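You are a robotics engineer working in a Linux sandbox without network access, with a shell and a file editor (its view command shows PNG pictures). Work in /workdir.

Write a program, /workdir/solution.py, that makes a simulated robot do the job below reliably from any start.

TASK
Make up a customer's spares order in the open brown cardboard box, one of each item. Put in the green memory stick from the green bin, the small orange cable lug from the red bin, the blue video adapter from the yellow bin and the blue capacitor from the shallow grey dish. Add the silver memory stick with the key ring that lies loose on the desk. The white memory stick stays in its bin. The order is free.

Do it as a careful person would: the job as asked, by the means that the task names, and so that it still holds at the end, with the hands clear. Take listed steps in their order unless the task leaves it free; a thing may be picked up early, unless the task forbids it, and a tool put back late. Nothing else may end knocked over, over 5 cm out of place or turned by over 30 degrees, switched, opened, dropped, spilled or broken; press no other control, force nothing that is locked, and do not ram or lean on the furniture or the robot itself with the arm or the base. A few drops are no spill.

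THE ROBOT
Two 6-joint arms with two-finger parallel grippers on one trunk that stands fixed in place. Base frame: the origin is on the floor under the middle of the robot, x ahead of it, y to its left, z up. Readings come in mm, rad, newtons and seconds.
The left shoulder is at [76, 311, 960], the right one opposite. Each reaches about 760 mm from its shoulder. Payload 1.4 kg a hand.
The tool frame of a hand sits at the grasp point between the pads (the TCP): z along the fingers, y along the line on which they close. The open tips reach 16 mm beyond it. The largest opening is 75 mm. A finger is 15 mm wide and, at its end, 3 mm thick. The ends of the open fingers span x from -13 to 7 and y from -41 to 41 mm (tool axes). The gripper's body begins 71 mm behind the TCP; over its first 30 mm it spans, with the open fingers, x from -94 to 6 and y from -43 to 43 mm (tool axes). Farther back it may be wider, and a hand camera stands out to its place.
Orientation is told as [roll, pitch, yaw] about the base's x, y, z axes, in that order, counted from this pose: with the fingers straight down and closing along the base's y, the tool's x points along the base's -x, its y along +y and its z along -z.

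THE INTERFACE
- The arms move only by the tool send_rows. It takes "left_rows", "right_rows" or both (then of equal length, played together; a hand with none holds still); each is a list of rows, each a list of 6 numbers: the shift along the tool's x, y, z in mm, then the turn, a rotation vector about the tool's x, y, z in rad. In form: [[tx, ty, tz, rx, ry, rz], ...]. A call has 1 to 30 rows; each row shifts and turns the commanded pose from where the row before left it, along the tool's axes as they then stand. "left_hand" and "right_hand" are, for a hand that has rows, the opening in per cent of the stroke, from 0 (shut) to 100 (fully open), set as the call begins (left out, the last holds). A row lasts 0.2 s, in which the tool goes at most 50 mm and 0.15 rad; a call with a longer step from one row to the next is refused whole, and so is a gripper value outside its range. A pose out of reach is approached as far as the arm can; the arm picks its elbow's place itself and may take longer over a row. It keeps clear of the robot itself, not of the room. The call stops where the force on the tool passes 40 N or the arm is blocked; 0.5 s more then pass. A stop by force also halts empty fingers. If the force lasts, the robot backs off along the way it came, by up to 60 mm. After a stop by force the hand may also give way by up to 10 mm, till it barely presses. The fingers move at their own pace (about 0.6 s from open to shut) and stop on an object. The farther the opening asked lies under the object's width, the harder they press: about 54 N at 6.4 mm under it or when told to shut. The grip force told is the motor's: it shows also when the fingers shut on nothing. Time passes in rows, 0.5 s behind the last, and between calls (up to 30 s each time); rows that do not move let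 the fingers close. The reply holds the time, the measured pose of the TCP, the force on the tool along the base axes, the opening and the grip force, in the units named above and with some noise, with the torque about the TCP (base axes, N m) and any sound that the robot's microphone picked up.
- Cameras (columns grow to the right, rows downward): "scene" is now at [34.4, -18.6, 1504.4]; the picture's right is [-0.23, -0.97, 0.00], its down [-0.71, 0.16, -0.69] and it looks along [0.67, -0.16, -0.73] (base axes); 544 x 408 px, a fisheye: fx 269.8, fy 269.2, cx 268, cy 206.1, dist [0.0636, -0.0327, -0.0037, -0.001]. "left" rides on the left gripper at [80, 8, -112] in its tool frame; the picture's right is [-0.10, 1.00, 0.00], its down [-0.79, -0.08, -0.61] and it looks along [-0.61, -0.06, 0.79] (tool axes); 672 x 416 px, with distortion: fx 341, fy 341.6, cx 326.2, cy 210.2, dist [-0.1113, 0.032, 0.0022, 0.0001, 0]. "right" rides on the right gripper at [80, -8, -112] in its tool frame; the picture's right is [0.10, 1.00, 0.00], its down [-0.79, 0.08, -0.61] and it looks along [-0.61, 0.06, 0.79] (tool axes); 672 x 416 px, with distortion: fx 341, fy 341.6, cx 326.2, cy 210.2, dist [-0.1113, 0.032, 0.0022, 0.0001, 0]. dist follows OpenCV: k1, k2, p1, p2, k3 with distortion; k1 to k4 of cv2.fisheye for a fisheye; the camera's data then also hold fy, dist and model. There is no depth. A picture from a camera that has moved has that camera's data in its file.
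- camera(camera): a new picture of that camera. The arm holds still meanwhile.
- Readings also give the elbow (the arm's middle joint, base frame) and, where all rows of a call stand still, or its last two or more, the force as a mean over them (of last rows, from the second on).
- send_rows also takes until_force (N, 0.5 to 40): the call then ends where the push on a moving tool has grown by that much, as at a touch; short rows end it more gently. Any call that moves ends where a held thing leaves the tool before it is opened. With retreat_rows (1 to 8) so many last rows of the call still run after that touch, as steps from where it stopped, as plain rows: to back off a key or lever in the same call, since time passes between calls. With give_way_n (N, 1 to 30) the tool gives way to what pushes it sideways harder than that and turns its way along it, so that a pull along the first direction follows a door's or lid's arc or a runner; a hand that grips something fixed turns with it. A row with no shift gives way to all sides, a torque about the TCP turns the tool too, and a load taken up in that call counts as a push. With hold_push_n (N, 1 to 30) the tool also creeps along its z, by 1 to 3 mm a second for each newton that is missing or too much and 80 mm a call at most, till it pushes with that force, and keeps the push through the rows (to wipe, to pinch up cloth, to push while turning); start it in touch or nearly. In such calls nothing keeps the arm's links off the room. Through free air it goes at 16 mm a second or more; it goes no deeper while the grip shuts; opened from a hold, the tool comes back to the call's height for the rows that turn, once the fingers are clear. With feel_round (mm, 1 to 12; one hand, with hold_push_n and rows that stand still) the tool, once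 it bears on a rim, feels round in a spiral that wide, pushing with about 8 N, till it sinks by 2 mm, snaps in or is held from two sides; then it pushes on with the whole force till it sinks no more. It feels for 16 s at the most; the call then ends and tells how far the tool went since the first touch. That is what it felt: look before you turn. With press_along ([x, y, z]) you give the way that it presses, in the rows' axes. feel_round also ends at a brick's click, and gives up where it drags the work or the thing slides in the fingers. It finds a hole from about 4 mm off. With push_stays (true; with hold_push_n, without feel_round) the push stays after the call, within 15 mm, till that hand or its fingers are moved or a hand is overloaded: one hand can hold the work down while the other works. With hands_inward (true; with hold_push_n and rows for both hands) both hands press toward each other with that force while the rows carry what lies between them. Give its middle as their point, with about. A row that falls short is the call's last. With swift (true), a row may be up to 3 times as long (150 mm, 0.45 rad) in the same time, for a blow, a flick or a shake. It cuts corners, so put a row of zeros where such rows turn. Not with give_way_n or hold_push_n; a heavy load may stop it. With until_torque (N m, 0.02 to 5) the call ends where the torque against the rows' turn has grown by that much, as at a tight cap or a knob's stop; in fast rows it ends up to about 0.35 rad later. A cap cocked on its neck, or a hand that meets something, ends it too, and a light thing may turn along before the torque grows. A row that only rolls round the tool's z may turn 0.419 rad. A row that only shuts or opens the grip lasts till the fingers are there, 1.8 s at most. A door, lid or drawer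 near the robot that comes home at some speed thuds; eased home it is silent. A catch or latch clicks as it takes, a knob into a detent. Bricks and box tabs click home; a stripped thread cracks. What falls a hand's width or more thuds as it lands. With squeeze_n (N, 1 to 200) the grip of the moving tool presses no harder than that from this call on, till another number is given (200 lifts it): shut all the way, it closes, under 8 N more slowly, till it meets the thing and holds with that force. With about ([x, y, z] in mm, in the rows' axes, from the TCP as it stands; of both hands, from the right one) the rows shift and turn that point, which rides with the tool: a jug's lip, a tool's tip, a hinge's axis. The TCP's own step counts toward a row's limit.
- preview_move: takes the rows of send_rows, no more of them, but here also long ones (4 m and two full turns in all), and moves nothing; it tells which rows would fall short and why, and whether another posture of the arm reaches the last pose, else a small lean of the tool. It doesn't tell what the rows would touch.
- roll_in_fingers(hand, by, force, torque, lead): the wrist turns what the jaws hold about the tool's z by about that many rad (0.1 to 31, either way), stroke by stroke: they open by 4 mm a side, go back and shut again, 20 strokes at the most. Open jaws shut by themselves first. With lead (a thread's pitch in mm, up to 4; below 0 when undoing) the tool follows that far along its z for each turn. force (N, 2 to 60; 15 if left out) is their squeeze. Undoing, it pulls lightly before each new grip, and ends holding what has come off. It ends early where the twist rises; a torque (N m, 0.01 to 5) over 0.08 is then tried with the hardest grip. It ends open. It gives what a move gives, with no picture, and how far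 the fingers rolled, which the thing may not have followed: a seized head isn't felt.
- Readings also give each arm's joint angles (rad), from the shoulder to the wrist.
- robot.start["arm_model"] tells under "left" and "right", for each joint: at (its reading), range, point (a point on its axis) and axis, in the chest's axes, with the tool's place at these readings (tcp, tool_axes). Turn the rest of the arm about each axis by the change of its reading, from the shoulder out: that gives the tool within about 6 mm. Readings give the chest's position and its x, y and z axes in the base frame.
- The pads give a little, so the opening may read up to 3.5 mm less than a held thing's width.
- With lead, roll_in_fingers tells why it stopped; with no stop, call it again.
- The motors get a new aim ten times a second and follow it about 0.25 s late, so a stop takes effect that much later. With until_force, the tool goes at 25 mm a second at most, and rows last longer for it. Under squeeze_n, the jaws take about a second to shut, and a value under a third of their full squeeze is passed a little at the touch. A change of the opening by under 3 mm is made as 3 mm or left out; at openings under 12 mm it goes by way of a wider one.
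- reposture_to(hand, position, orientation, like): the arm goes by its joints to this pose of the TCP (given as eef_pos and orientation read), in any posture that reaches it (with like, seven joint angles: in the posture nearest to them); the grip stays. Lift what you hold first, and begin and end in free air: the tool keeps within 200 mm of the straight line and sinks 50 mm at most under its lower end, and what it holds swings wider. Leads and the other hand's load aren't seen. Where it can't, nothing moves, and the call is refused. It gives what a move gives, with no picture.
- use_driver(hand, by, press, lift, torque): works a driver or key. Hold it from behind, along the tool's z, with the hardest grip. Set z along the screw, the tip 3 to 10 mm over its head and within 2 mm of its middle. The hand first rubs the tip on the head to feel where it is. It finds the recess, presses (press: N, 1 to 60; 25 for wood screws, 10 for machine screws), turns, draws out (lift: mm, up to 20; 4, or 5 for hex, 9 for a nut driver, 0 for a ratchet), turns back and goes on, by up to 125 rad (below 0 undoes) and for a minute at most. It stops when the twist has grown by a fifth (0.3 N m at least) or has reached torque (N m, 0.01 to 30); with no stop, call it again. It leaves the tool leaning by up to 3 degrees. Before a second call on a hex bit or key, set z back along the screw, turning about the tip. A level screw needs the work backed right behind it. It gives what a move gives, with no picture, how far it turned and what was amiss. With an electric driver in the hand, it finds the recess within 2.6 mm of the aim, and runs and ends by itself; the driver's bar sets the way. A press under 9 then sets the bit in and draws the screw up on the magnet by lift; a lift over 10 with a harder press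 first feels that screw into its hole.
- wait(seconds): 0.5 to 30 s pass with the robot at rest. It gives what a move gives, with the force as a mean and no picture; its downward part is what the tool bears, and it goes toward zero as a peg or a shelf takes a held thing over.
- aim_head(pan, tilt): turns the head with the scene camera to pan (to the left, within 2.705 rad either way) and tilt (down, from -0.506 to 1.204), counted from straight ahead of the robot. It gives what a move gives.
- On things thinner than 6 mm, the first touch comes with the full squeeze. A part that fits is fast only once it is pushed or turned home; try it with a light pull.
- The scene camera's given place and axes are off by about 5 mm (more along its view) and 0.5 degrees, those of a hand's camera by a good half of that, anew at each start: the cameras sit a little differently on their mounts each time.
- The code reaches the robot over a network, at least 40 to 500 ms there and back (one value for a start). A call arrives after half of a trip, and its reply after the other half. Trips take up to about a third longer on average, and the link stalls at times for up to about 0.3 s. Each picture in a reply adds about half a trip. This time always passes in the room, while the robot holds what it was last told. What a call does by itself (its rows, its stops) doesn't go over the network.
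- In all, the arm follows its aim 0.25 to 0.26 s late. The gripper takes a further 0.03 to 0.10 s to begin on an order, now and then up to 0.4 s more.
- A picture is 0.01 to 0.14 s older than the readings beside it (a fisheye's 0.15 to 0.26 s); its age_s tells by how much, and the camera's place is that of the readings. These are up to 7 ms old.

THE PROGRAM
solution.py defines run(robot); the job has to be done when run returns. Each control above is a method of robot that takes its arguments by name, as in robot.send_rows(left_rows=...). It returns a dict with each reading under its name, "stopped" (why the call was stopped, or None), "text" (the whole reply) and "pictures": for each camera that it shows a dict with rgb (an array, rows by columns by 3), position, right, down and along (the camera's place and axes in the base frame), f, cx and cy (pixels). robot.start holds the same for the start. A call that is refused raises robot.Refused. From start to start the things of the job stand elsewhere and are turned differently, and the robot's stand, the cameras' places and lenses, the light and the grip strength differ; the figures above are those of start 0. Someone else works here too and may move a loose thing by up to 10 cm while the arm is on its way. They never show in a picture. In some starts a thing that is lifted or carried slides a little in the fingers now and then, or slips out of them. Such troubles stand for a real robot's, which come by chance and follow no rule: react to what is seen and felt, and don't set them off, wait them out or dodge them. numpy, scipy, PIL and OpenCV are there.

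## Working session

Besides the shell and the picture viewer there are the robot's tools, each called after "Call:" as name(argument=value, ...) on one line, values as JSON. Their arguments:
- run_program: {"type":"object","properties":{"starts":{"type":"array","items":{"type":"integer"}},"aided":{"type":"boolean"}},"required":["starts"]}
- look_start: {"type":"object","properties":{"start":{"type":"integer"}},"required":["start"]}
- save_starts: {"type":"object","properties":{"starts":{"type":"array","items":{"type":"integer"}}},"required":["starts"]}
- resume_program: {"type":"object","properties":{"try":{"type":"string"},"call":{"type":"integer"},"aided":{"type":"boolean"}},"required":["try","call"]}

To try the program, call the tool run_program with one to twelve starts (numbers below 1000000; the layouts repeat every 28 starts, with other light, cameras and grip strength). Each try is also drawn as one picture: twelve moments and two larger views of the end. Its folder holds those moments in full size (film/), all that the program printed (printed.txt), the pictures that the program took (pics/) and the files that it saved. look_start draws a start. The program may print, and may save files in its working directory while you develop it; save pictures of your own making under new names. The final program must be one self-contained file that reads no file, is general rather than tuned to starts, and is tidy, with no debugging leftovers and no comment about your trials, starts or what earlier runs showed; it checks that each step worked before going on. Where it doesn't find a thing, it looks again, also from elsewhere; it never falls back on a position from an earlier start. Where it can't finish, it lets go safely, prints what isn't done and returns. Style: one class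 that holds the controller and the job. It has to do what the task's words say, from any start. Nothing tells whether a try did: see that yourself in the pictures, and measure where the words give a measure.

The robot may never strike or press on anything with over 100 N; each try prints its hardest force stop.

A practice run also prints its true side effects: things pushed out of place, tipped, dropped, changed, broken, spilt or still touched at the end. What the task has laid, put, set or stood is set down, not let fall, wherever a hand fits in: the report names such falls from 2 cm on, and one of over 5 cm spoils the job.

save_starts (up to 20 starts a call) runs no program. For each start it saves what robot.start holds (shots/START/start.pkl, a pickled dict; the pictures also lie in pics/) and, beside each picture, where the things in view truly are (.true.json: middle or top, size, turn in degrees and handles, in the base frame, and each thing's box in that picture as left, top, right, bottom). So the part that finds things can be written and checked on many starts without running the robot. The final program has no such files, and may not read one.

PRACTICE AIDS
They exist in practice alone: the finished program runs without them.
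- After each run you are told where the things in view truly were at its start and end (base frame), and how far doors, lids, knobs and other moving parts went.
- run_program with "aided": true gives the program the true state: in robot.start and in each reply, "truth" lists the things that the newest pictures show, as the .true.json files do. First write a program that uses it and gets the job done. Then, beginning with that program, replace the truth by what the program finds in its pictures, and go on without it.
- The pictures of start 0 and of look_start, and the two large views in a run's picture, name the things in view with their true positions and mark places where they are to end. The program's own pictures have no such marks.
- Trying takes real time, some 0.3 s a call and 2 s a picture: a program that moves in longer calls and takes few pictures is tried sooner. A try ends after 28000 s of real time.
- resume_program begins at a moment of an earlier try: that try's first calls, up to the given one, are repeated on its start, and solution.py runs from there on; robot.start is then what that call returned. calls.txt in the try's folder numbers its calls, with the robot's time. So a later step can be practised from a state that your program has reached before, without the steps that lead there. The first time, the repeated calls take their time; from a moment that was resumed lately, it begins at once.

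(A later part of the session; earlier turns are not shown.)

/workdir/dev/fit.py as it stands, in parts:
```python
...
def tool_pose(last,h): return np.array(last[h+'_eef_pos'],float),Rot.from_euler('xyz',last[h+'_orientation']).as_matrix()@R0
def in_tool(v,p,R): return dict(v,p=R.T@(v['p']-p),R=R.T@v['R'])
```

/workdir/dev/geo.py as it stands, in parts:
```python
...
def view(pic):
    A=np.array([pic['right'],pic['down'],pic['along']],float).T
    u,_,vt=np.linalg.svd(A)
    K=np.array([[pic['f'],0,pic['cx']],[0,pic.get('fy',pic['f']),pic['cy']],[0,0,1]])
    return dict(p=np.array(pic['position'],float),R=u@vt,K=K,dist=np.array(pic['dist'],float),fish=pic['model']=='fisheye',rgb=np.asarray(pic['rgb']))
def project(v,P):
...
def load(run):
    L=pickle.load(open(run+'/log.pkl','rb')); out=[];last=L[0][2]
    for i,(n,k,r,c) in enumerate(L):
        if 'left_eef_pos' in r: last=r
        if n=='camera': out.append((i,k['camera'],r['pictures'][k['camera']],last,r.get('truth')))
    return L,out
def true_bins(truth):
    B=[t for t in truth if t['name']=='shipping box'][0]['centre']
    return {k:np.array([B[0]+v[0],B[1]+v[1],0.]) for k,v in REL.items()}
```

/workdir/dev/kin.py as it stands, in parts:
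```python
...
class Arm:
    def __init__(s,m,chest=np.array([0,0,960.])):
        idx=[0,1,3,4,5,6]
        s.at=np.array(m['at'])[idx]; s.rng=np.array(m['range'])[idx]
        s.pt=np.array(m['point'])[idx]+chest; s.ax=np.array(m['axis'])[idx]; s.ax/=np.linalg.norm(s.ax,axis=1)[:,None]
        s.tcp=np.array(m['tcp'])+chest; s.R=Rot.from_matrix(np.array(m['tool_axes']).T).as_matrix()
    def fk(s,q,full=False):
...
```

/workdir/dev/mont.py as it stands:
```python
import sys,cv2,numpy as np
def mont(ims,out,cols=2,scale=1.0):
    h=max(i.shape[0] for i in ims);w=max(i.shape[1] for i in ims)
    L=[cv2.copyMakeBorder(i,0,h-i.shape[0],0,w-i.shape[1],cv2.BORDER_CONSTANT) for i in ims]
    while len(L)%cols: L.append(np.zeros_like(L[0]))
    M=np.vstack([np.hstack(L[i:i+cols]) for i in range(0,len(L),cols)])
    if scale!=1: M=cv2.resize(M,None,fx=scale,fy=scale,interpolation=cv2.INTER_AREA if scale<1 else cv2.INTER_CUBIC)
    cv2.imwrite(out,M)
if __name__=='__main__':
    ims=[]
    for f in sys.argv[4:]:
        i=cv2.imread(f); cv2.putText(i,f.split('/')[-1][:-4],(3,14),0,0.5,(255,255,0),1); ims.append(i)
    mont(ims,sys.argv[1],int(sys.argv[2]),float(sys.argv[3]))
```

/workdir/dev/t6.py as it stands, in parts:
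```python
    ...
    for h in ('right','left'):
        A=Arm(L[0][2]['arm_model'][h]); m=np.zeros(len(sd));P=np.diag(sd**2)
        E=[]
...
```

View /workdir/view/m.png

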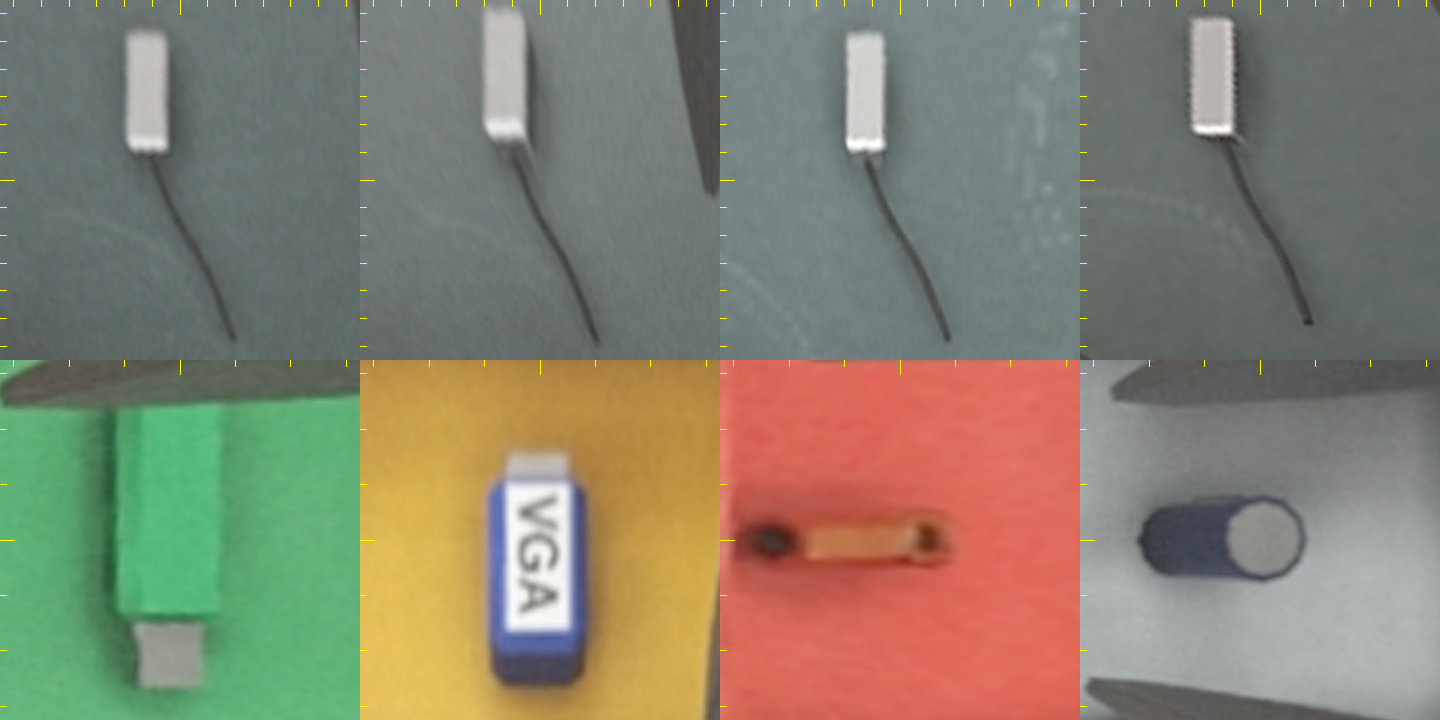

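```bash
cd /workdir; cat > dev/t8.py <<'E'
from fit import *
from mont import mont
from scipy.optimize import minimize, least_squares
np.set_printoptions(precision=1,suppress=True,linewidth=170)
groups=[]
def grad(rgb):
    g=cv2.GaussianBlur(np.sqrt(rgb.astype(np.float32)),(0,0),1.2)
    return np.minimum(np.sqrt((cv2.Sobel(g,-1,1,0)**2+cv2.Sobel(g,-1,0,1)**2).sum(2)),8)
for s in (1,5,7,15,20,22):
    L,pics=load(f'runs/005_start{s}')
    for h in ('left','right'):
        G={}
        for i,c,p,last,tr in pics:
            if c==h:
                v=in_tool(view(p),*tool_pose(last,h)); g=round(last[h+'_finger_gap']/5)*5
                G.setdefault(g,[]).append((v,grad(v['rgb'])))
        groups.append((s,h,[(g,dict(V[0][0],p=np.mean([a['p'] for a,b in V],0)),np.mean([b for a,b in V],0).astype(np.float32)) for g,V in G.items()]))
pickle.dump(groups,open('view/groups.pkl','wb'))
E0=np.array([[[-6,0,13],[-45,0,-40]],[[8.5,3,15],[10,7,-15]],[[10,10,-22],[10,24,-53]],[[6,0,16],[-2,0,16]]],float)
def pts(E,g):
    P=np.vstack([np.linspace(a,b,n) for (a,b),n in zip(E,(20,14,14,6))])+[0,g/2,0]
    return np.vstack([P,P*[1,-1,1]])
def score(G,E,T):
    T=np.atleast_2d(T); out=0
    for g,v,im in G:
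        uv=project(v,pts(E,g)[None]+T[:,None]); out=out+map_coordinates(im,[uv[...,1],uv[...,0]],order=1).mean(1)
    return out
r=np.arange(-7,7.1,0.7); grid=np.stack(np.meshgrid(r,r,r),-1).reshape(-1,3)
E=E0.copy()
free=[(0,0,0),(0,1,0),(1,0,1),(1,1,1),(2,0,1),(2,1,1),(3,0,2),(3,1,2),(1,0,0),(1,1,0),(2,0,0),(2,1,0)]
for it in range(5):
    T=np.array([grid[np.argmax(score(G,E,grid))] for s,h,G in groups])
    T=np.array([minimize(lambda t:-score(G,E,t)[0],t0,method='Nelder-Mead',options=dict(initial_simplex=t0+np.vstack([np.zeros(3),np.eye(3)*.5]),xatol=.05)).x for t0,(s,h,G) in zip(T,groups)])
    def tot(E): return sum(score(G,E,t)[0] for t,(s,h,G) in zip(T,groups))
    for f in free:
        best=[]
        for d in np.arange(-2,2.1,.25):
            F=E.copy();F[f]+=d;best.append((tot(F),d))
        E[f]+=max(best)[1]
    m=T.mean(0); print(it,tot(E),m); E[...,0]+=m[0];E[...,2]+=m[2]; T-=m*[1,0,1]
print(E.reshape(-1,6)); 
for (s,h,G),t in zip(groups,T): print(s,h,t,[grid[np.argmax(score([g],E,grid))] for g in G])
ims=[]
for (s,h,G),t in list(zip(groups,T))[6:9]:
    g,v,_=G[-1]; im=cv2.resize(np.uint8(255*(v['rgb'][:,:,::-1]/255.)**.6),None,fx=2,fy=2,interpolation=cv2.INTER_CUBIC)
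    for q in project(v,pts(E,g)+t): cv2.circle(im,tuple(np.int32((q*2+.5)*8)),10,(255,0,255),-1,cv2.LINE_AA,3)
    ims.append(im[280:680,360:900])
mont(ims,'view/m.png',3)
E
time python3 dev/t8.py
```

```text
0 150.3228 [-2.3  0.  -0.9]
1 151.24406 [-0.1  0.   0.4]
2 151.45447 [-0.1  0.   0.2]
3 151.77783 [-0.1  0.   0.3]
4 152.07991 [-0.1  0.   0.3]
[[ -8.5   0.   13.2 -43.5   0.  -39.8]
 [  5.8   3.   15.2   7.3   7.2 -14.8]
 [  7.5  10.2 -21.8   7.3  23.2 -52.8]
 [  3.3   0.   15.5  -4.7   0.   15.2]]
1 left [-3.9 -0.5 -1.9] [array([-4.2, -0.7, -1.4]), array([-3.5, -0.7, -2.1])]
1 right [-1.4  3.3  2.9] [array([-1.4,  3.5,  2.8]), array([-0.7,  2.8,  0. ])]
5 left [-0.6  0.5 -0.5] [array([-0.7,  0. ,  0.7]), array([-0.7,  0.7, -0.7])]
5 right [ 0.9 -1.2  1. ] [array([ 0.7, -0.7,  1.4]), array([ 1.4, -1.4,  0. ])]
7 left [-0.5  2.1 -0.2] [array([-0.7,  2.1,  0. ]), array([ 0. ,  2.1, -0.7])]
7 right [-2.7 -0.5  4.6] [array([-2.8, -0.7,  4.9]), array([-2.1, -0.7,  3.5])]
15 left [-1.  -2.5 -2.7] [array([-1.4, -2.8, -2.1]), array([-0.7, -2.1, -2.8])]
15 right [-1.  -0.   1.7] [array([-1.4,  0. ,  2.1]), array([-0.7,  0. ,  2.1])]
20 left [ 3.7  1.9 -4.3] [array([ 3.5,  1.4, -2.1]), array([ 2.8,  2.1, -2.8])]
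20 right [ 3.  -2.7 -3.4] [array([ 3.5, -2.8, -2.8]), array([ 2.8, -2.8, -4.2])]
22 left [0.6 2.1 5.3] [array([0.7, 2.1, 6.3]), array([0. , 2.1, 5.6])]
22 right [ 2.8 -2.  -2.6] [array([ 2.8, -2.1, -2.8]), array([ 2.8, -2.1, -2.8])]
real	0m16.878s
user	0m14.983s
sys	0m1.806s
```

View /workdir/view/m.png

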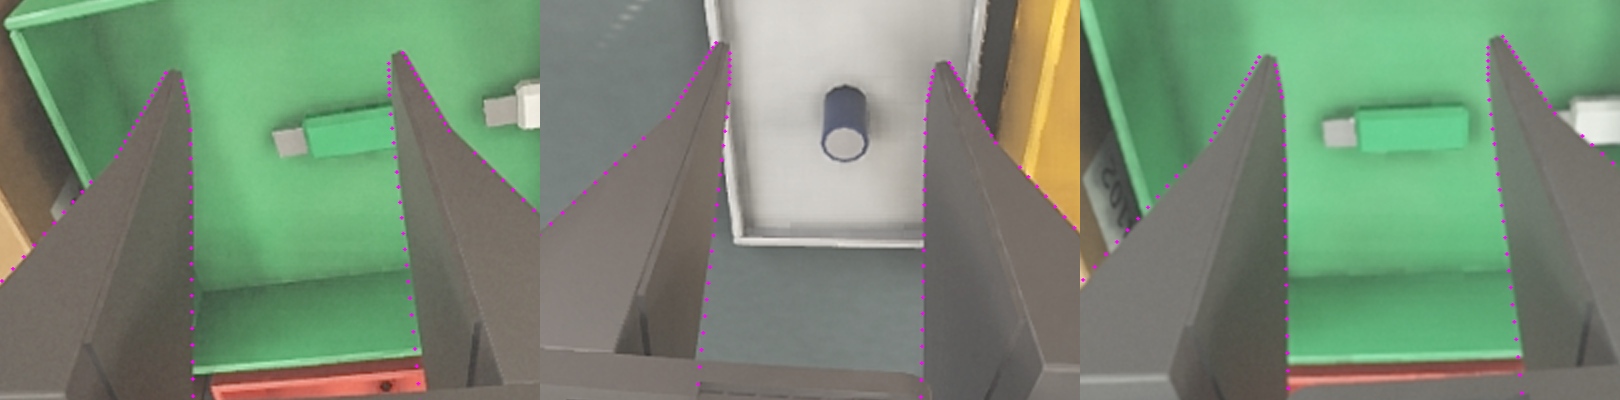

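```bash
cd /workdir; mkdir -p src; cat > src/a_head.py <<'E'
"""Make up the spares order: five small things go into the cardboard box.

The head camera finds the containers and tells roughly where each thing lies.
The arms read their pose some degrees off, so every hand picture is fitted to
the containers' outlines, which keeps an error model of that arm up to date.
Grasps and set-downs are chosen from many candidates by reach and clearance,
and both end with a light touch on the surface.

Lengths are in mm, angles in rad, poses are (position, axes) in the base frame.
"""
import itertools

import cv2
import numpy as np
from scipy.ndimage import map_coordinates
from scipy.spatial.transform import Rotation

DESK = 760.0
WALL = 4.0
BINS = {  # outer length, width and height
    "box": (240, 190, 70),
    "green": (170, 200, 50),
    "red": (170, 200, 50),
    "yellow": (160, 116, 40),
    "dish": (130, 90, 12),
}
THINGS = {  # home container; length, width and height of the part that is gripped
    "key stick": (None, (43, 14.5, 7)),
    "adapter": ("yellow", (32, 18, 14)),
    "capacitor": ("dish", (16, 16, 24)),
    "green stick": ("green", (42, 19, 9)),
    "lug": ("red", (34, 10, 9)),
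    "white stick": ("green", (54, 19, 9)),
}
ORDER = ("key stick", "adapter", "capacitor", "green stick", "lug")
CORD = np.linspace([-22.0, 0.0], [-85.0, 31.0], 8)  # in the key stick's own axes

HANDS = ("left", "right")
JOINTS = [0, 1, 3, 4, 5, 6]
STROKE = 75.0
TIP = 16.0
UP = np.array([0.0, 0.0, 1.0])
DOWNWARD = np.diag([-1.0, 1.0, -1.0])
FINGER_EDGES = (  # outline of one finger in tool axes, y from its inner face
    ((-8.5, 0.0, 13.2), (-43.5, 0.0, -39.8), 20),
    ((5.8, 3.0, 15.2), (7.3, 7.2, -14.8), 14),
    ((7.5, 10.2, -21.8), (7.3, 23.2, -52.8), 14),
    ((3.3, 0.0, 15.5), (-4.7, 0.0, 15.2), 6),
)
MOUNT_ERRORS = np.array(list(itertools.product(np.arange(-7.0, 7.1), repeat=3)))
TRAVEL_HEIGHT = DESK + 100.0


# ---------------------------------------------------------------- geometry

def ramp(x, zero, one):
    return np.clip((x - zero) / (one - zero), 0.0, 1.0)


def wrapped(angle, period=2 * np.pi):
    return (angle + period / 2) % period - period / 2


def rotation(vector):
    return Rotation.from_rotvec(vector).as_matrix()


def rotation_vector(matrix):
    return Rotation.from_matrix(matrix).as_rotvec()


def turn(angle):
    return rotation(np.multiply.outer(angle, UP))


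def heading(angle):
    return np.stack([np.cos(angle), np.sin(angle), np.zeros_like(angle)], -1)


def applied(matrix, vector):
    return (matrix @ np.asarray(vector)[..., None])[..., 0]


def hand_axes(yaw, tilt, spin=0.0):
    """Fingers leaning by tilt toward yaw; without spin they close along a level line."""
    return turn(yaw) @ rotation(np.multiply.outer(tilt, [0.0, -1.0, 0.0])) @ turn(spin) @ DOWNWARD


def combinations(*choices):
    return [grid.ravel() for grid in np.meshgrid(*choices, indexing="ij")]


def from_bin(place, points):
    return points @ turn(place[2]).T + [place[0], place[1], DESK]


def into_bin(place, points):
    return (points - np.array([place[0], place[1], DESK])) @ turn(place[2])


def beyond_wall(name, place, points):
    """Level distance from a container's outer wall, negative within it."""
    over = np.abs(into_bin(place, points)[..., :2]) - np.array(BINS[name][:2]) / 2
    return np.linalg.norm(np.maximum(over, 0), axis=-1) + np.minimum(over.max(-1), 0)


def bin_at(bins, point):
    return next((name for name in bins if beyond_wall(name, bins[name], point) < 0), None)


def floor_at(bins, point):
    return DESK + (WALL if bin_at(bins, point) else 0.0)


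E
cat > src/b_kin.py <<'E'
# -------------------------------------------------------------------- arms

def make_arm(start, hand):
    """An arm's geometry and its error model.

    The error holds six joint offsets, then a shift of the tool, a turn of the
    tool and a shift of the shoulder. "tips" is where the fingers truly lie
    against the place that the camera's mount would suggest.
    """
    model = start["arm_model"][hand]
    chest, axes = np.array(start["chest position"]), np.array(start["chest axes"]).T
    arm = {
        "at": np.array(model["at"])[JOINTS],
        "range": np.array(model["range"])[JOINTS],
        "points": np.array(model["point"])[JOINTS] @ axes.T + chest,
        "axes": np.array(model["axis"])[JOINTS] @ axes.T,
        "tcp": axes @ model["tcp"] + chest,
        "tool": Rotation.from_matrix(axes @ np.array(model["tool_axes"]).T).as_matrix(),
        "error": np.zeros(15),
        "tips": np.zeros(3),
        "votes": -(MOUNT_ERRORS ** 2).sum(1) / 100,
    }
    arm["axes"] /= np.linalg.norm(arm["axes"], axis=1, keepdims=True)
    arm["usable"] = arm["range"] + np.outer([0.2, 0.1, 0.42, 0.12, 0.2, 0.12], [1, 0]) \
        - np.outer([0.2, 0.1, 0.35, 0.12, 0.2, 0.12], [0, 1])
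    # The joint offsets turn the hand by degrees but shift it by millimetres only.
    doubt = np.diag(np.repeat([0.015, 0.07, 5.0, 0.015, 25.0], 3) ** 2)
    shift = error_effect(arm, arm["at"])[:3]
    gain = doubt @ shift.T @ np.linalg.inv(shift @ doubt @ shift.T + 8.0 ** 2 * np.eye(3))
    arm["doubt"] = doubt - gain @ shift @ doubt
    return arm


def forward(arm, joints, as_read=False):
    """Tool position, axes and Jacobian for joint readings: truly, or as the robot reads them."""
    error = np.zeros(15) if as_read else arm["error"]
    angles = joints - arm["at"] + error[:6]
    axes = np.broadcast_to(np.eye(3), angles.shape[:-1] + (3, 3))
    origin, hinges = error[12:], []
    for i, (point, axis) in enumerate(zip(arm["points"], arm["axes"])):
        hinges.append((axes @ point + origin, axes @ axis))
        step = rotation(np.multiply.outer(angles[..., i], axis))
        origin, axes = origin + applied(axes, point - step @ point), axes @ step
    tool = axes @ arm["tool"] @ rotation(error[9:12])
    position = axes @ arm["tcp"] + origin + tool @ (error[6:9] + (0 if as_read else arm["tips"]))
    columns = [np.concatenate([np.cross(axis, position - point), axis], -1) for point, axis in hinges]
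    return position, tool, np.stack(columns, -1)


def error_effect(arm, joints):
    """How each number of the error model shifts and turns the tool."""
    _, tool, jacobian = forward(arm, joints)
    none = np.zeros((3, 3))
    return np.hstack([jacobian, np.block([[tool, none, np.eye(3)], [none, tool, none]])])


def inverse(arm, position, axes, seed=None, limits="usable"):
    """Joint readings that truly put the tool at these poses, and how far each one misses."""
    if seed is None:
        seed = np.array([0.0, 0.9, 1.1, 1.0, np.pi / 2, 0.0]) + np.zeros(position.shape[:-1] + (6,))
        seed[..., 0] = bearing(arm, position) * np.sign(arm["axes"][0, 2])
    joints = seed + np.zeros(position.shape[:-1] + (6,))
    weight = np.repeat([1.0, 300.0], 3)
    for _ in range(20):
        place, tool, jacobian = forward(arm, joints)
        miss = np.concatenate([position - place, rotation_vector(axes @ tool.swapaxes(-1, -2))], -1) * weight
        if np.abs(miss).max() < 0.05:
            break
        transposed = jacobian.swapaxes(-1, -2) * weight
        normal = transposed @ transposed.swapaxes(-1, -2) + 50.0 * np.eye(6)
        step = np.linalg.solve(normal, transposed @ miss[..., None])[..., 0]
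        step *= 0.5 / np.maximum(0.5, np.abs(step).max(-1, keepdims=True))
        joints = np.clip(joints + step, *arm[limits].T)
    return joints, np.linalg.norm(miss, axis=-1)


def bearing(arm, position):
    offset = position - arm["points"][0]
    return np.arctan2(offset[..., 1], offset[..., 0])


def hand_points(gap):
    """Points over the fingers, the gripper's body and the camera, in tool axes."""
    points = []
    for z in np.linspace(TIP, -70, 9):
        thick, far = np.interp(-z, [-TIP, 18, 55], [3, 8, 25]), -6 - 0.68 * (TIP - z)
        for x, side in itertools.product(np.linspace(8, far, 2 + int(-far / 16)), (-1, 1)):
            points.append((x, side * (gap / 2 + thick), z))
    half = max(48.0, gap / 2 + 25)
    points += [(x, y, -71) for x in np.linspace(-94, 6, 8) for y in (-half, half)]
    points += [(x, y, z) for x in (-94, 6) for y in np.linspace(-half, half, 7) for z in (-71, -101)]
    points += list(itertools.product((66, 80, 94), (-22, 0, 22), (-126, -98)))
    points += list(np.linspace((10, 0, -135), (66, 0, -115), 5))
    return np.array(points, float)


def clearance(points, bins, things=()):
    """Least distance of each set of points (last two axes) from the walls and the things."""
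    room = np.full(points.shape[:-1], np.inf)
    for name, place in bins.items():
        level = np.abs(beyond_wall(name, place, points) + WALL / 2) - WALL / 2
        room = np.minimum(room, corner_distance(level, points[..., 2] - DESK - BINS[name][2]))
    for thing in things:
        level = np.linalg.norm(points[..., None, :2] - footprint(thing)[:, :2], axis=-1).min(-1) - 3
        top = thing["at"][2] + thing["size"][2]
        room = np.minimum(room, corner_distance(level, points[..., 2] - top))
    return room.min(-1)


def corner_distance(level, above):
    return np.hypot(np.maximum(level, 0), np.maximum(above, 0)) + np.minimum(np.maximum(level, above), 0)


def footprint(thing):
    """Points that cover a thing from above, at the height of its foot."""
    length, width, _ = thing["size"]
    if thing["name"] == "green stick":
        length += 24
    x, y = combinations(np.linspace(-length / 2, length / 2, 2 + int(length / 10)), [-width / 2, 0, width / 2])
    points = np.stack([x, y], -1)
    if thing["name"] == "key stick":
        points = np.vstack([points, CORD * [1, thing["cord side"]]])
    return np.c_[points, np.zeros(len(points))] @ turn(thing["angle"]).T + thing["at"]


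E
cat > src/c_cam.py <<'E'
# ----------------------------------------------------------------- cameras

def make_view(picture):
    axes = np.array([picture["right"], picture["down"], picture["along"]], float).T
    rgb = np.asarray(picture["rgb"], np.float32) / 255
    return {
        "eye": np.array(picture["position"], float),
        "axes": Rotation.from_matrix(axes).as_matrix(),
        "focal": np.array([picture["f"], picture.get("fy", picture["f"])]),
        "centre": np.array([picture["cx"], picture["cy"]]),
        "dist": np.r_[picture.get("dist", []), np.zeros(5)],
        "fisheye": picture.get("model") == "fisheye",
        "rgb": cv2.GaussianBlur(rgb, (0, 0), 0.7),
        "hidden": np.zeros(rgb.shape[:2], np.uint8),
    }


def carried(view, position, axes):
    """The view taken along by a rigid motion."""
    return dict(view, eye=axes @ view["eye"] + position, axes=axes @ view["axes"])


def project(view, points):
    seen = (np.asarray(points, float) - view["eye"]) @ view["axes"]
    flat = seen[..., :2] / np.maximum(seen[..., 2:], 1.0)
    r2, k = (flat ** 2).sum(-1, keepdims=True) + 1e-12, view["dist"]
    if view["fisheye"]:
        angle = np.arctan(np.sqrt(r2))
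        flat = flat * angle * np.polyval([k[3], k[2], k[1], k[0], 1], angle ** 2) / np.sqrt(r2)
    else:
        skew, r2 = np.array([k[3], k[2]]), np.minimum(r2, 2.5)
        flat = flat * (np.polyval([k[4], k[1], k[0], 1], r2) + 2 * (flat @ skew)[..., None]) + r2 * skew
    return flat * view["focal"] + view["centre"]


def sample(image, pixels, order=1, outside=0.0):
    return map_coordinates(image, [pixels[..., 1], pixels[..., 0]], order=order, cval=outside)


def hue_saturation_value(rgb):
    return cv2.split(cv2.cvtColor(rgb, cv2.COLOR_RGB2HSV))


def gripper_mask(mount, gap):
    """The pixels that the gripper covers in its own camera (mount: the view in tool axes)."""
    knee = [(8, 0, -18), (8, 8, -18), (-30, 0, -18)]
    tip = [(7, 0, 16), (7, 3, 16), (-7, 0, 16)]
    root = [(8, 24, -54), (8, 27, -68), (8, 0, -68), (-65, 0, -68), (-30, 25, -100)]
    parts = [(np.array(knee + end) + [0, gap / 2, 0]) * [1, side, 1] for end in (tip, root) for side in (-1, 1)]
    parts.append(list(itertools.product((8, -90), (-gap / 2 - 25, 0, gap / 2 + 25), (-66, -76))))
    mask = np.zeros_like(mount["hidden"])
    for part in parts:
        cv2.fillConvexPoly(mask, cv2.convexHull(np.int32(project(mount, part))), 1)
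    return cv2.dilate(mask, np.ones((9, 9), np.uint8))


def finger_votes(mount, gap):
    """How well each possible mounting error lays the fingers' edges on the picture's."""
    smooth = cv2.GaussianBlur(np.sqrt(mount["rgb"]), (0, 0), 1.0)
    slope = np.sqrt((cv2.Sobel(smooth, -1, 1, 0) ** 2 + cv2.Sobel(smooth, -1, 0, 1) ** 2).sum(2))
    edge = np.vstack([np.linspace(*line) for line in FINGER_EDGES]) + [0, gap / 2, 0]
    edges = np.vstack([edge, edge * [1, -1, 1]])
    return sample(np.minimum(16 * slope, 8), project(mount, edges + MOUNT_ERRORS[:, None])).mean(1)


# -------------------------------------------------------------- containers

def bin_colours(rgb):
    """For each container, how far each pixel has its colour (0 to 1)."""
    hue, saturation, value = hue_saturation_value(rgb)
    hue = wrapped(hue, 360)

    def band(low, high, soft, least):
        return ramp(hue, low - soft, low) * ramp(hue, high + soft, high) \
            * ramp(saturation, least - 0.11, least) * ramp(value, 0.06, 0.14)

    return {
        "green": band(105, 158, 15, 0.40),
        "red": band(-15, 13, 6, 0.48),
        "yellow": band(24, 54, 7, 0.70),
        "box": band(19, 42, 6, 0.36) * ramp(saturation, 0.73, 0.63),
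        "dish": ramp(saturation, 0.22, 0.14) * ramp(value, 0.28, 0.42),
    }


def behind_bins(eye, points, bins):
    """Which points the containers hide from the eye; one may see into them from above."""
    hidden = np.zeros(points.shape[:-1], bool)
    for name, place in bins.items():
        length, width, height = BINS[name]
        start, end = into_bin(place, eye), into_bin(place, points)
        ray = end - start + 1e-9
        near = (np.array([-length / 2 - 1, -width / 2 - 1, 0]) - start) / ray
        far = (np.array([length / 2 + 1, width / 2 + 1, height + 1]) - start) / ray
        enters, leaves = np.minimum(near, far).max(-1), np.maximum(near, far).min(-1)
        inner = np.array([length, width]) / 2 - WALL
        through_top = (np.abs(start + enters[..., None] * ray)[..., :2] < inner).all(-1)
        within = (np.abs(end[..., :2]) < inner).all(-1)
        hidden |= (enters < leaves) & (enters < 1) & (leaves > 0) & ~(through_top & within)
    return hidden


def outline(view, name, bins):
    """A container's outline: points in its own axes, their pixels and the outward normals there."""
    place, middle = bins[name], np.array([0, 0, BINS[name][2] / 2])
    half = np.array(BINS[name]) / 2 - 0.4
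    eye = into_bin(place, view["eye"]) - middle
    points, along = [], []
    for axis, first, second in itertools.product(range(3), (-1, 1), (-1, 1)):
        i, j = (axis + 1) % 3, (axis + 2) % 3
        if (first * eye[i] > half[i]) != (second * eye[j] > half[j]):
            for t in np.arange(4 - half[axis], half[axis] - 3.9, 6.0):
                points.append(np.roll([t, first * half[i], second * half[j]], axis) + middle)
                along.append(np.eye(3)[axis])
    points, along = np.array(points), np.array(along)
    world = from_bin(place, points)
    rays = world - view["eye"]
    pixels = project(view, world)
    shown = (rays @ view["axes"][:, 2] > 0.45 * np.linalg.norm(rays, axis=1)) \
        & (sample(view["hidden"], pixels, 0, 1) == 0) \
        & ~behind_bins(view["eye"], world, {other: bins[other] for other in bins if other != name})
    normals = (project(view, from_bin(place, points + along)) - pixels)[:, ::-1] * [1, -1]
    inward = project(view, from_bin(place, 0.99 * points + 0.01 * middle)) - pixels
    normals *= -np.sign((normals * inward).sum(1, keepdims=True)) / (np.linalg.norm(normals, axis=1)[:, None] + 1e-9)
    return points[shown], pixels[shown], normals[shown]


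def find_edges(view, colour, pixels, normals, reach):
    """Where along each normal the container's colour ends, and how clearly."""
    span = max(3, int(0.6 * reach))
    offsets = np.arange(-reach - span, reach + span + 1.0)
    lines = pixels[:, None] + offsets[:, None] * normals[:, None]
    unseen = sample(view["hidden"], lines, 0, 1) > 0
    total = np.cumsum(np.where(unseen, 0, 2 * sample(colour, lines) - 1), 1) / span
    steps, rows = np.arange(span + 1, len(offsets) - span), np.arange(len(pixels))
    inner, outer = total[:, steps - 1] - total[:, steps - 1 - span], total[:, steps] - total[:, steps + span]
    score = np.minimum(inner, outer) / 2 + (inner + outer) / 4
    best = np.argmax(score * (1 - 0.3 * (offsets[steps] / reach) ** 2), 1)
    weight = ramp(score[rows, best], 0.3, 0.8) * (best > 0) * (best < len(steps) - 1)
    window = steps[best, None] + np.arange(-2, 3)
    profile = np.stack([sample(view["rgb"][..., channel], lines) for channel in range(3)], -1)
    slope = np.linalg.norm(np.gradient(profile, axis=1), axis=2)[rows[:, None], window] ** 3 + 1e-12
    return (slope * offsets[window]).sum(1) / slope.sum(1), weight * ~unseen[rows[:, None], window].any(1)


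def fit_bins(view, bins, pivot, view_doubt, bin_doubt, reaches, first=np.zeros(6)):
    """Shift and turn the view about the pivot, and each container, till the outlines match.

    view_doubt is the covariance of that shift and turn, bin_doubt the spread of
    a container's x, y and turn, reaches the search widths (px) of the rounds.
    """
    colours = bin_colours(view["rgb"])
    scale = np.diag(np.r_[np.ones(6), np.tile(bin_doubt, len(bins))])
    scale[:6, :6] = np.linalg.cholesky(view_doubt)
    unit = np.eye(len(scale))
    free = np.linalg.solve(scale, np.r_[first, np.zeros(len(scale) - 6)])

    def state(free):
        change = scale @ free
        spin = rotation(change[3:6])
        return (carried(view, pivot + change[:3] - spin @ pivot, spin),
                {name: bins[name] + moved for name, moved in zip(bins, change[6:].reshape(-1, 3))})

    def misses(free):
        moved, places = state(free)
        return np.concatenate([((project(moved, from_bin(places[name], points)) - pixels) * normals).sum(1)
                               for name, (points, pixels, normals, _) in edges.items()])

    for reach in reaches:
        moved, places = state(free)
        edges = {}
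        for name in bins:
            points, pixels, normals = outline(moved, name, places)
            offset, weight = find_edges(view, colours[name], pixels, normals, reach)
            edges[name] = (points, pixels + offset[:, None] * normals, normals, weight)
        weights = np.concatenate([edge[3] for edge in edges.values()])
        start, miss = free, misses(free)
        jacobian = np.array([misses(free + 1e-3 * step) - miss for step in unit]).T * 1e3
        for spread in np.geomspace(reach, max(0.7, reach / 8), 8):
            rest = miss + jacobian @ (free - start)
            trust = weights / (1 + (rest / spread) ** 2) ** 2 / (3 * spread) ** 2
            normal = jacobian.T @ (trust[:, None] * jacobian) + unit
            free = free - np.linalg.solve(normal, jacobian.T @ (trust * rest) + free)
    matched = np.split((np.abs(misses(free)) < 1.5) & (weights > 0),
                       np.cumsum([len(edge[0]) for edge in edges.values()])[:-1])
    moved, places = state(free)
    return {
        "view": moved,
        "bins": places,
        "change": (scale @ free)[:6],
        "doubt": (scale @ np.linalg.inv(normal) @ scale.T)[:6, :6],
        "matched": {name: (int(hits.sum()), len(hits)) for name, hits in zip(bins, matched)},
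        "count": int(sum(hits.sum() for hits in matched)),
        "share": sum(hits.sum() for hits in matched) / max(1, len(weights)),
    }


def level_grid(middle, half, cell):
    """World points of a level patch about the middle; rows run along y, columns along x."""
    x, y = np.meshgrid(np.arange(-half[0], half[0], cell), np.arange(-half[1], half[1], cell))
    return np.stack([x, y, np.zeros_like(x)], -1) + middle


def find_bins(view):
    """Place (x, y, turn) of each container that the head camera's picture shows."""
    colours, bins, cell = bin_colours(view["rgb"]), {}, 5.0
    for name, (length, width, height) in BINS.items():
        grid = level_grid([560, 0, DESK + height / 2], (360, 720), cell)
        colour = sample(colours[name], project(view, grid))
        guesses = []
        for angle in np.radians(np.arange(-90, 90, 15)):
            beyond = beyond_wall(name, [0, 0, angle], level_grid([0, 0, 0], (200, 200), cell))
            inside, ring = beyond < -4, (beyond > height / 3) & (beyond < height / 3 + 25)
            score = cv2.filter2D(colour, -1, np.float32(inside / inside.sum() - ring / ring.sum()))
            best = np.unravel_index(score.argmax(), score.shape)
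            guesses.append((score[best], *grid[best][:2], angle))
        score, *place = max(guesses)
        if score > 0.3:
            bins[name] = np.array(place)
    if not bins:
        return bins
    mounting = np.diag(np.repeat([1.0, 0.002], 3) ** 2)
    fit = fit_bins(view, bins, view["eye"], mounting, (20, 20, 0.2), (10, 7, 5, 4))
    return {name: place for name, place in fit["bins"].items()
            if fit["matched"][name][0] > 0.45 * fit["matched"][name][1]}


E
cat > dev/t9.py <<'E'
import sys,time,pickle,glob
exec(''.join(open(f).read() for f in sorted(glob.glob('src/[a-c]*.py'))))
import geo
np.set_printoptions(precision=1,suppress=True,linewidth=170)
for s in (1,5,7,15,20,22):
    L,pics=geo.load(f'runs/005_start{s}'); tb=geo.true_bins(pics[0][4]); t=time.time()
    b=find_bins(make_view(pics[0][2]))
    print(s,'%.1fs'%(time.time()-t),{k:((b[k]-tb[k])*[1,1,57]).round(1).tolist() for k in b})
arm=make_arm(L[0][2],'right')
print(np.sqrt(np.diag(error_effect(arm,arm['at'])@arm['doubt']@error_effect(arm,arm['at']).T))*[1,1,1,57,57,57])
yaw,tilt,r=combinations(np.radians([-100,-60,0,60,100]),np.radians([0,20,30,45]),np.arange(300,750,10.))
t=time.time(); q,m=inverse(arm,np.c_[60+r,-300+0*r,776+0*r],hand_axes(yaw,tilt)); print(len(r),time.time()-t)
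ok=(m<0.5).reshape(5,4,-1); R=r.reshape(5,4,-1)
print([[(R[i,j][ok[i,j]].min(),R[i,j][ok[i,j]].max(),ok[i,j].sum()) if ok[i,j].any() else None for j in range(4)] for i in range(5)].__repr__().replace('np.float64','').replace('np.int64',''))
E
python3 dev/t9.py
```

```text
1 0.3s {'box': [3.2, 1.0, 0.2], 'green': [2.2, -0.3, 0.2], 'red': [4.4, 1.5, 0.3], 'yellow': [3.4, -1.4, 0.6], 'dish': [5.3, -2.4, 0.3]}
5 0.3s {'box': [5.4, 5.3, -0.1], 'green': [5.3, 1.2, 0.3], 'red': [7.8, 6.3, 0.1], 'yellow': [5.0, 4.2, -0.4]}
7 0.3s {'box': [3.6, 9.9, 0.2], 'green': [2.9, 10.8, -0.6], 'red': [6.3, 13.0, 0.7], 'yellow': [5.8, 6.2, 0.5]}
15 0.3s {'box': [2.2, 2.3, 0.1], 'green': [0.3, 1.2, 0.1], 'red': [0.7, 2.0, 0.5], 'yellow': [3.2, 1.3, -0.0], 'dish': [4.9, 1.3, 0.6]}
20 0.3s {'box': [4.6, 0.6, 0.1], 'green': [6.6, 3.4, 0.5], 'red': [12.3, 2.5, -0.8], 'yellow': [3.8, -3.8, -0.2], 'dish': [5.1, -5.3, -1.3]}
22 0.3s {'box': [6.7, 7.6, 0.4], 'green': [3.8, 10.2, 0.0], 'red': [17.6, 14.6, -0.3], 'yellow': [5.0, -1.8, -0.2], 'dish': [6.3, -0.2, -0.9]}
[7.7 7.7 7.6 3.7 3.7 4.2]
900 0.0625612735748291
[[((300.0), (530.0), (24)), ((300.0), (520.0), (23)), ((300.0), (500.0), (21)), None], [((300.0), (500.0), (21)), ((300.0), (550.0), (26)), ((300.0), (560.0), (27)), ((300.0), (590.0), (30))], [((300.0), (480.0), (19)), ((300.0), (570.0), (28)), ((300.0), (610.0), (32)), ((330.0), (670.0), (35))], [((300.0), (500.0), (21)), ((300.0), (550.0), (26)), ((300.0), (560.0), (27)), ((300.0), (590.0), (30))], [((300.0), (530.0), (24)), ((300.0), (520.0), (23)), ((300.0), (500.0), (21)), None]]
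```

```bash
cd /workdir; cat > dev/t10.py <<'E'
import sys,time,pickle,glob
exec(''.join(open(f).read() for f in sorted(glob.glob('src/[a-c]*.py'))))
import geo
from mont import mont
ims=[]
for s in (5,7,22):
    L,pics=geo.load(f'runs/005_start{s}'); v=make_view(pics[0][2]); b=find_bins(v)
    im=cv2.resize(pics[0][2]['rgb'][:,:,::-1],None,fx=3,fy=3,interpolation=cv2.INTER_CUBIC)
    for k in b:
        for q in outline(v,k,b)[1]: cv2.circle(im,tuple(np.int32((q*3+1)*8)),8,(255,0,255),-1,cv2.LINE_AA,3)
    C=bin_colours(v['rgb']); m=np.uint8(255*np.clip(np.dstack([C['dish'],C['green']+C['dish']+C['yellow'],C['red']+C['dish']+C['yellow']+C['box']*.6]),0,1))
    ims+=[im[450:880,390:1200],cv2.resize(m,None,fx=3,fy=3)[450:880,390:1200]]
mont(ims,'view/m.png',2,0.9)
E
python3 dev/t10.py
```

```text
(no output)
```

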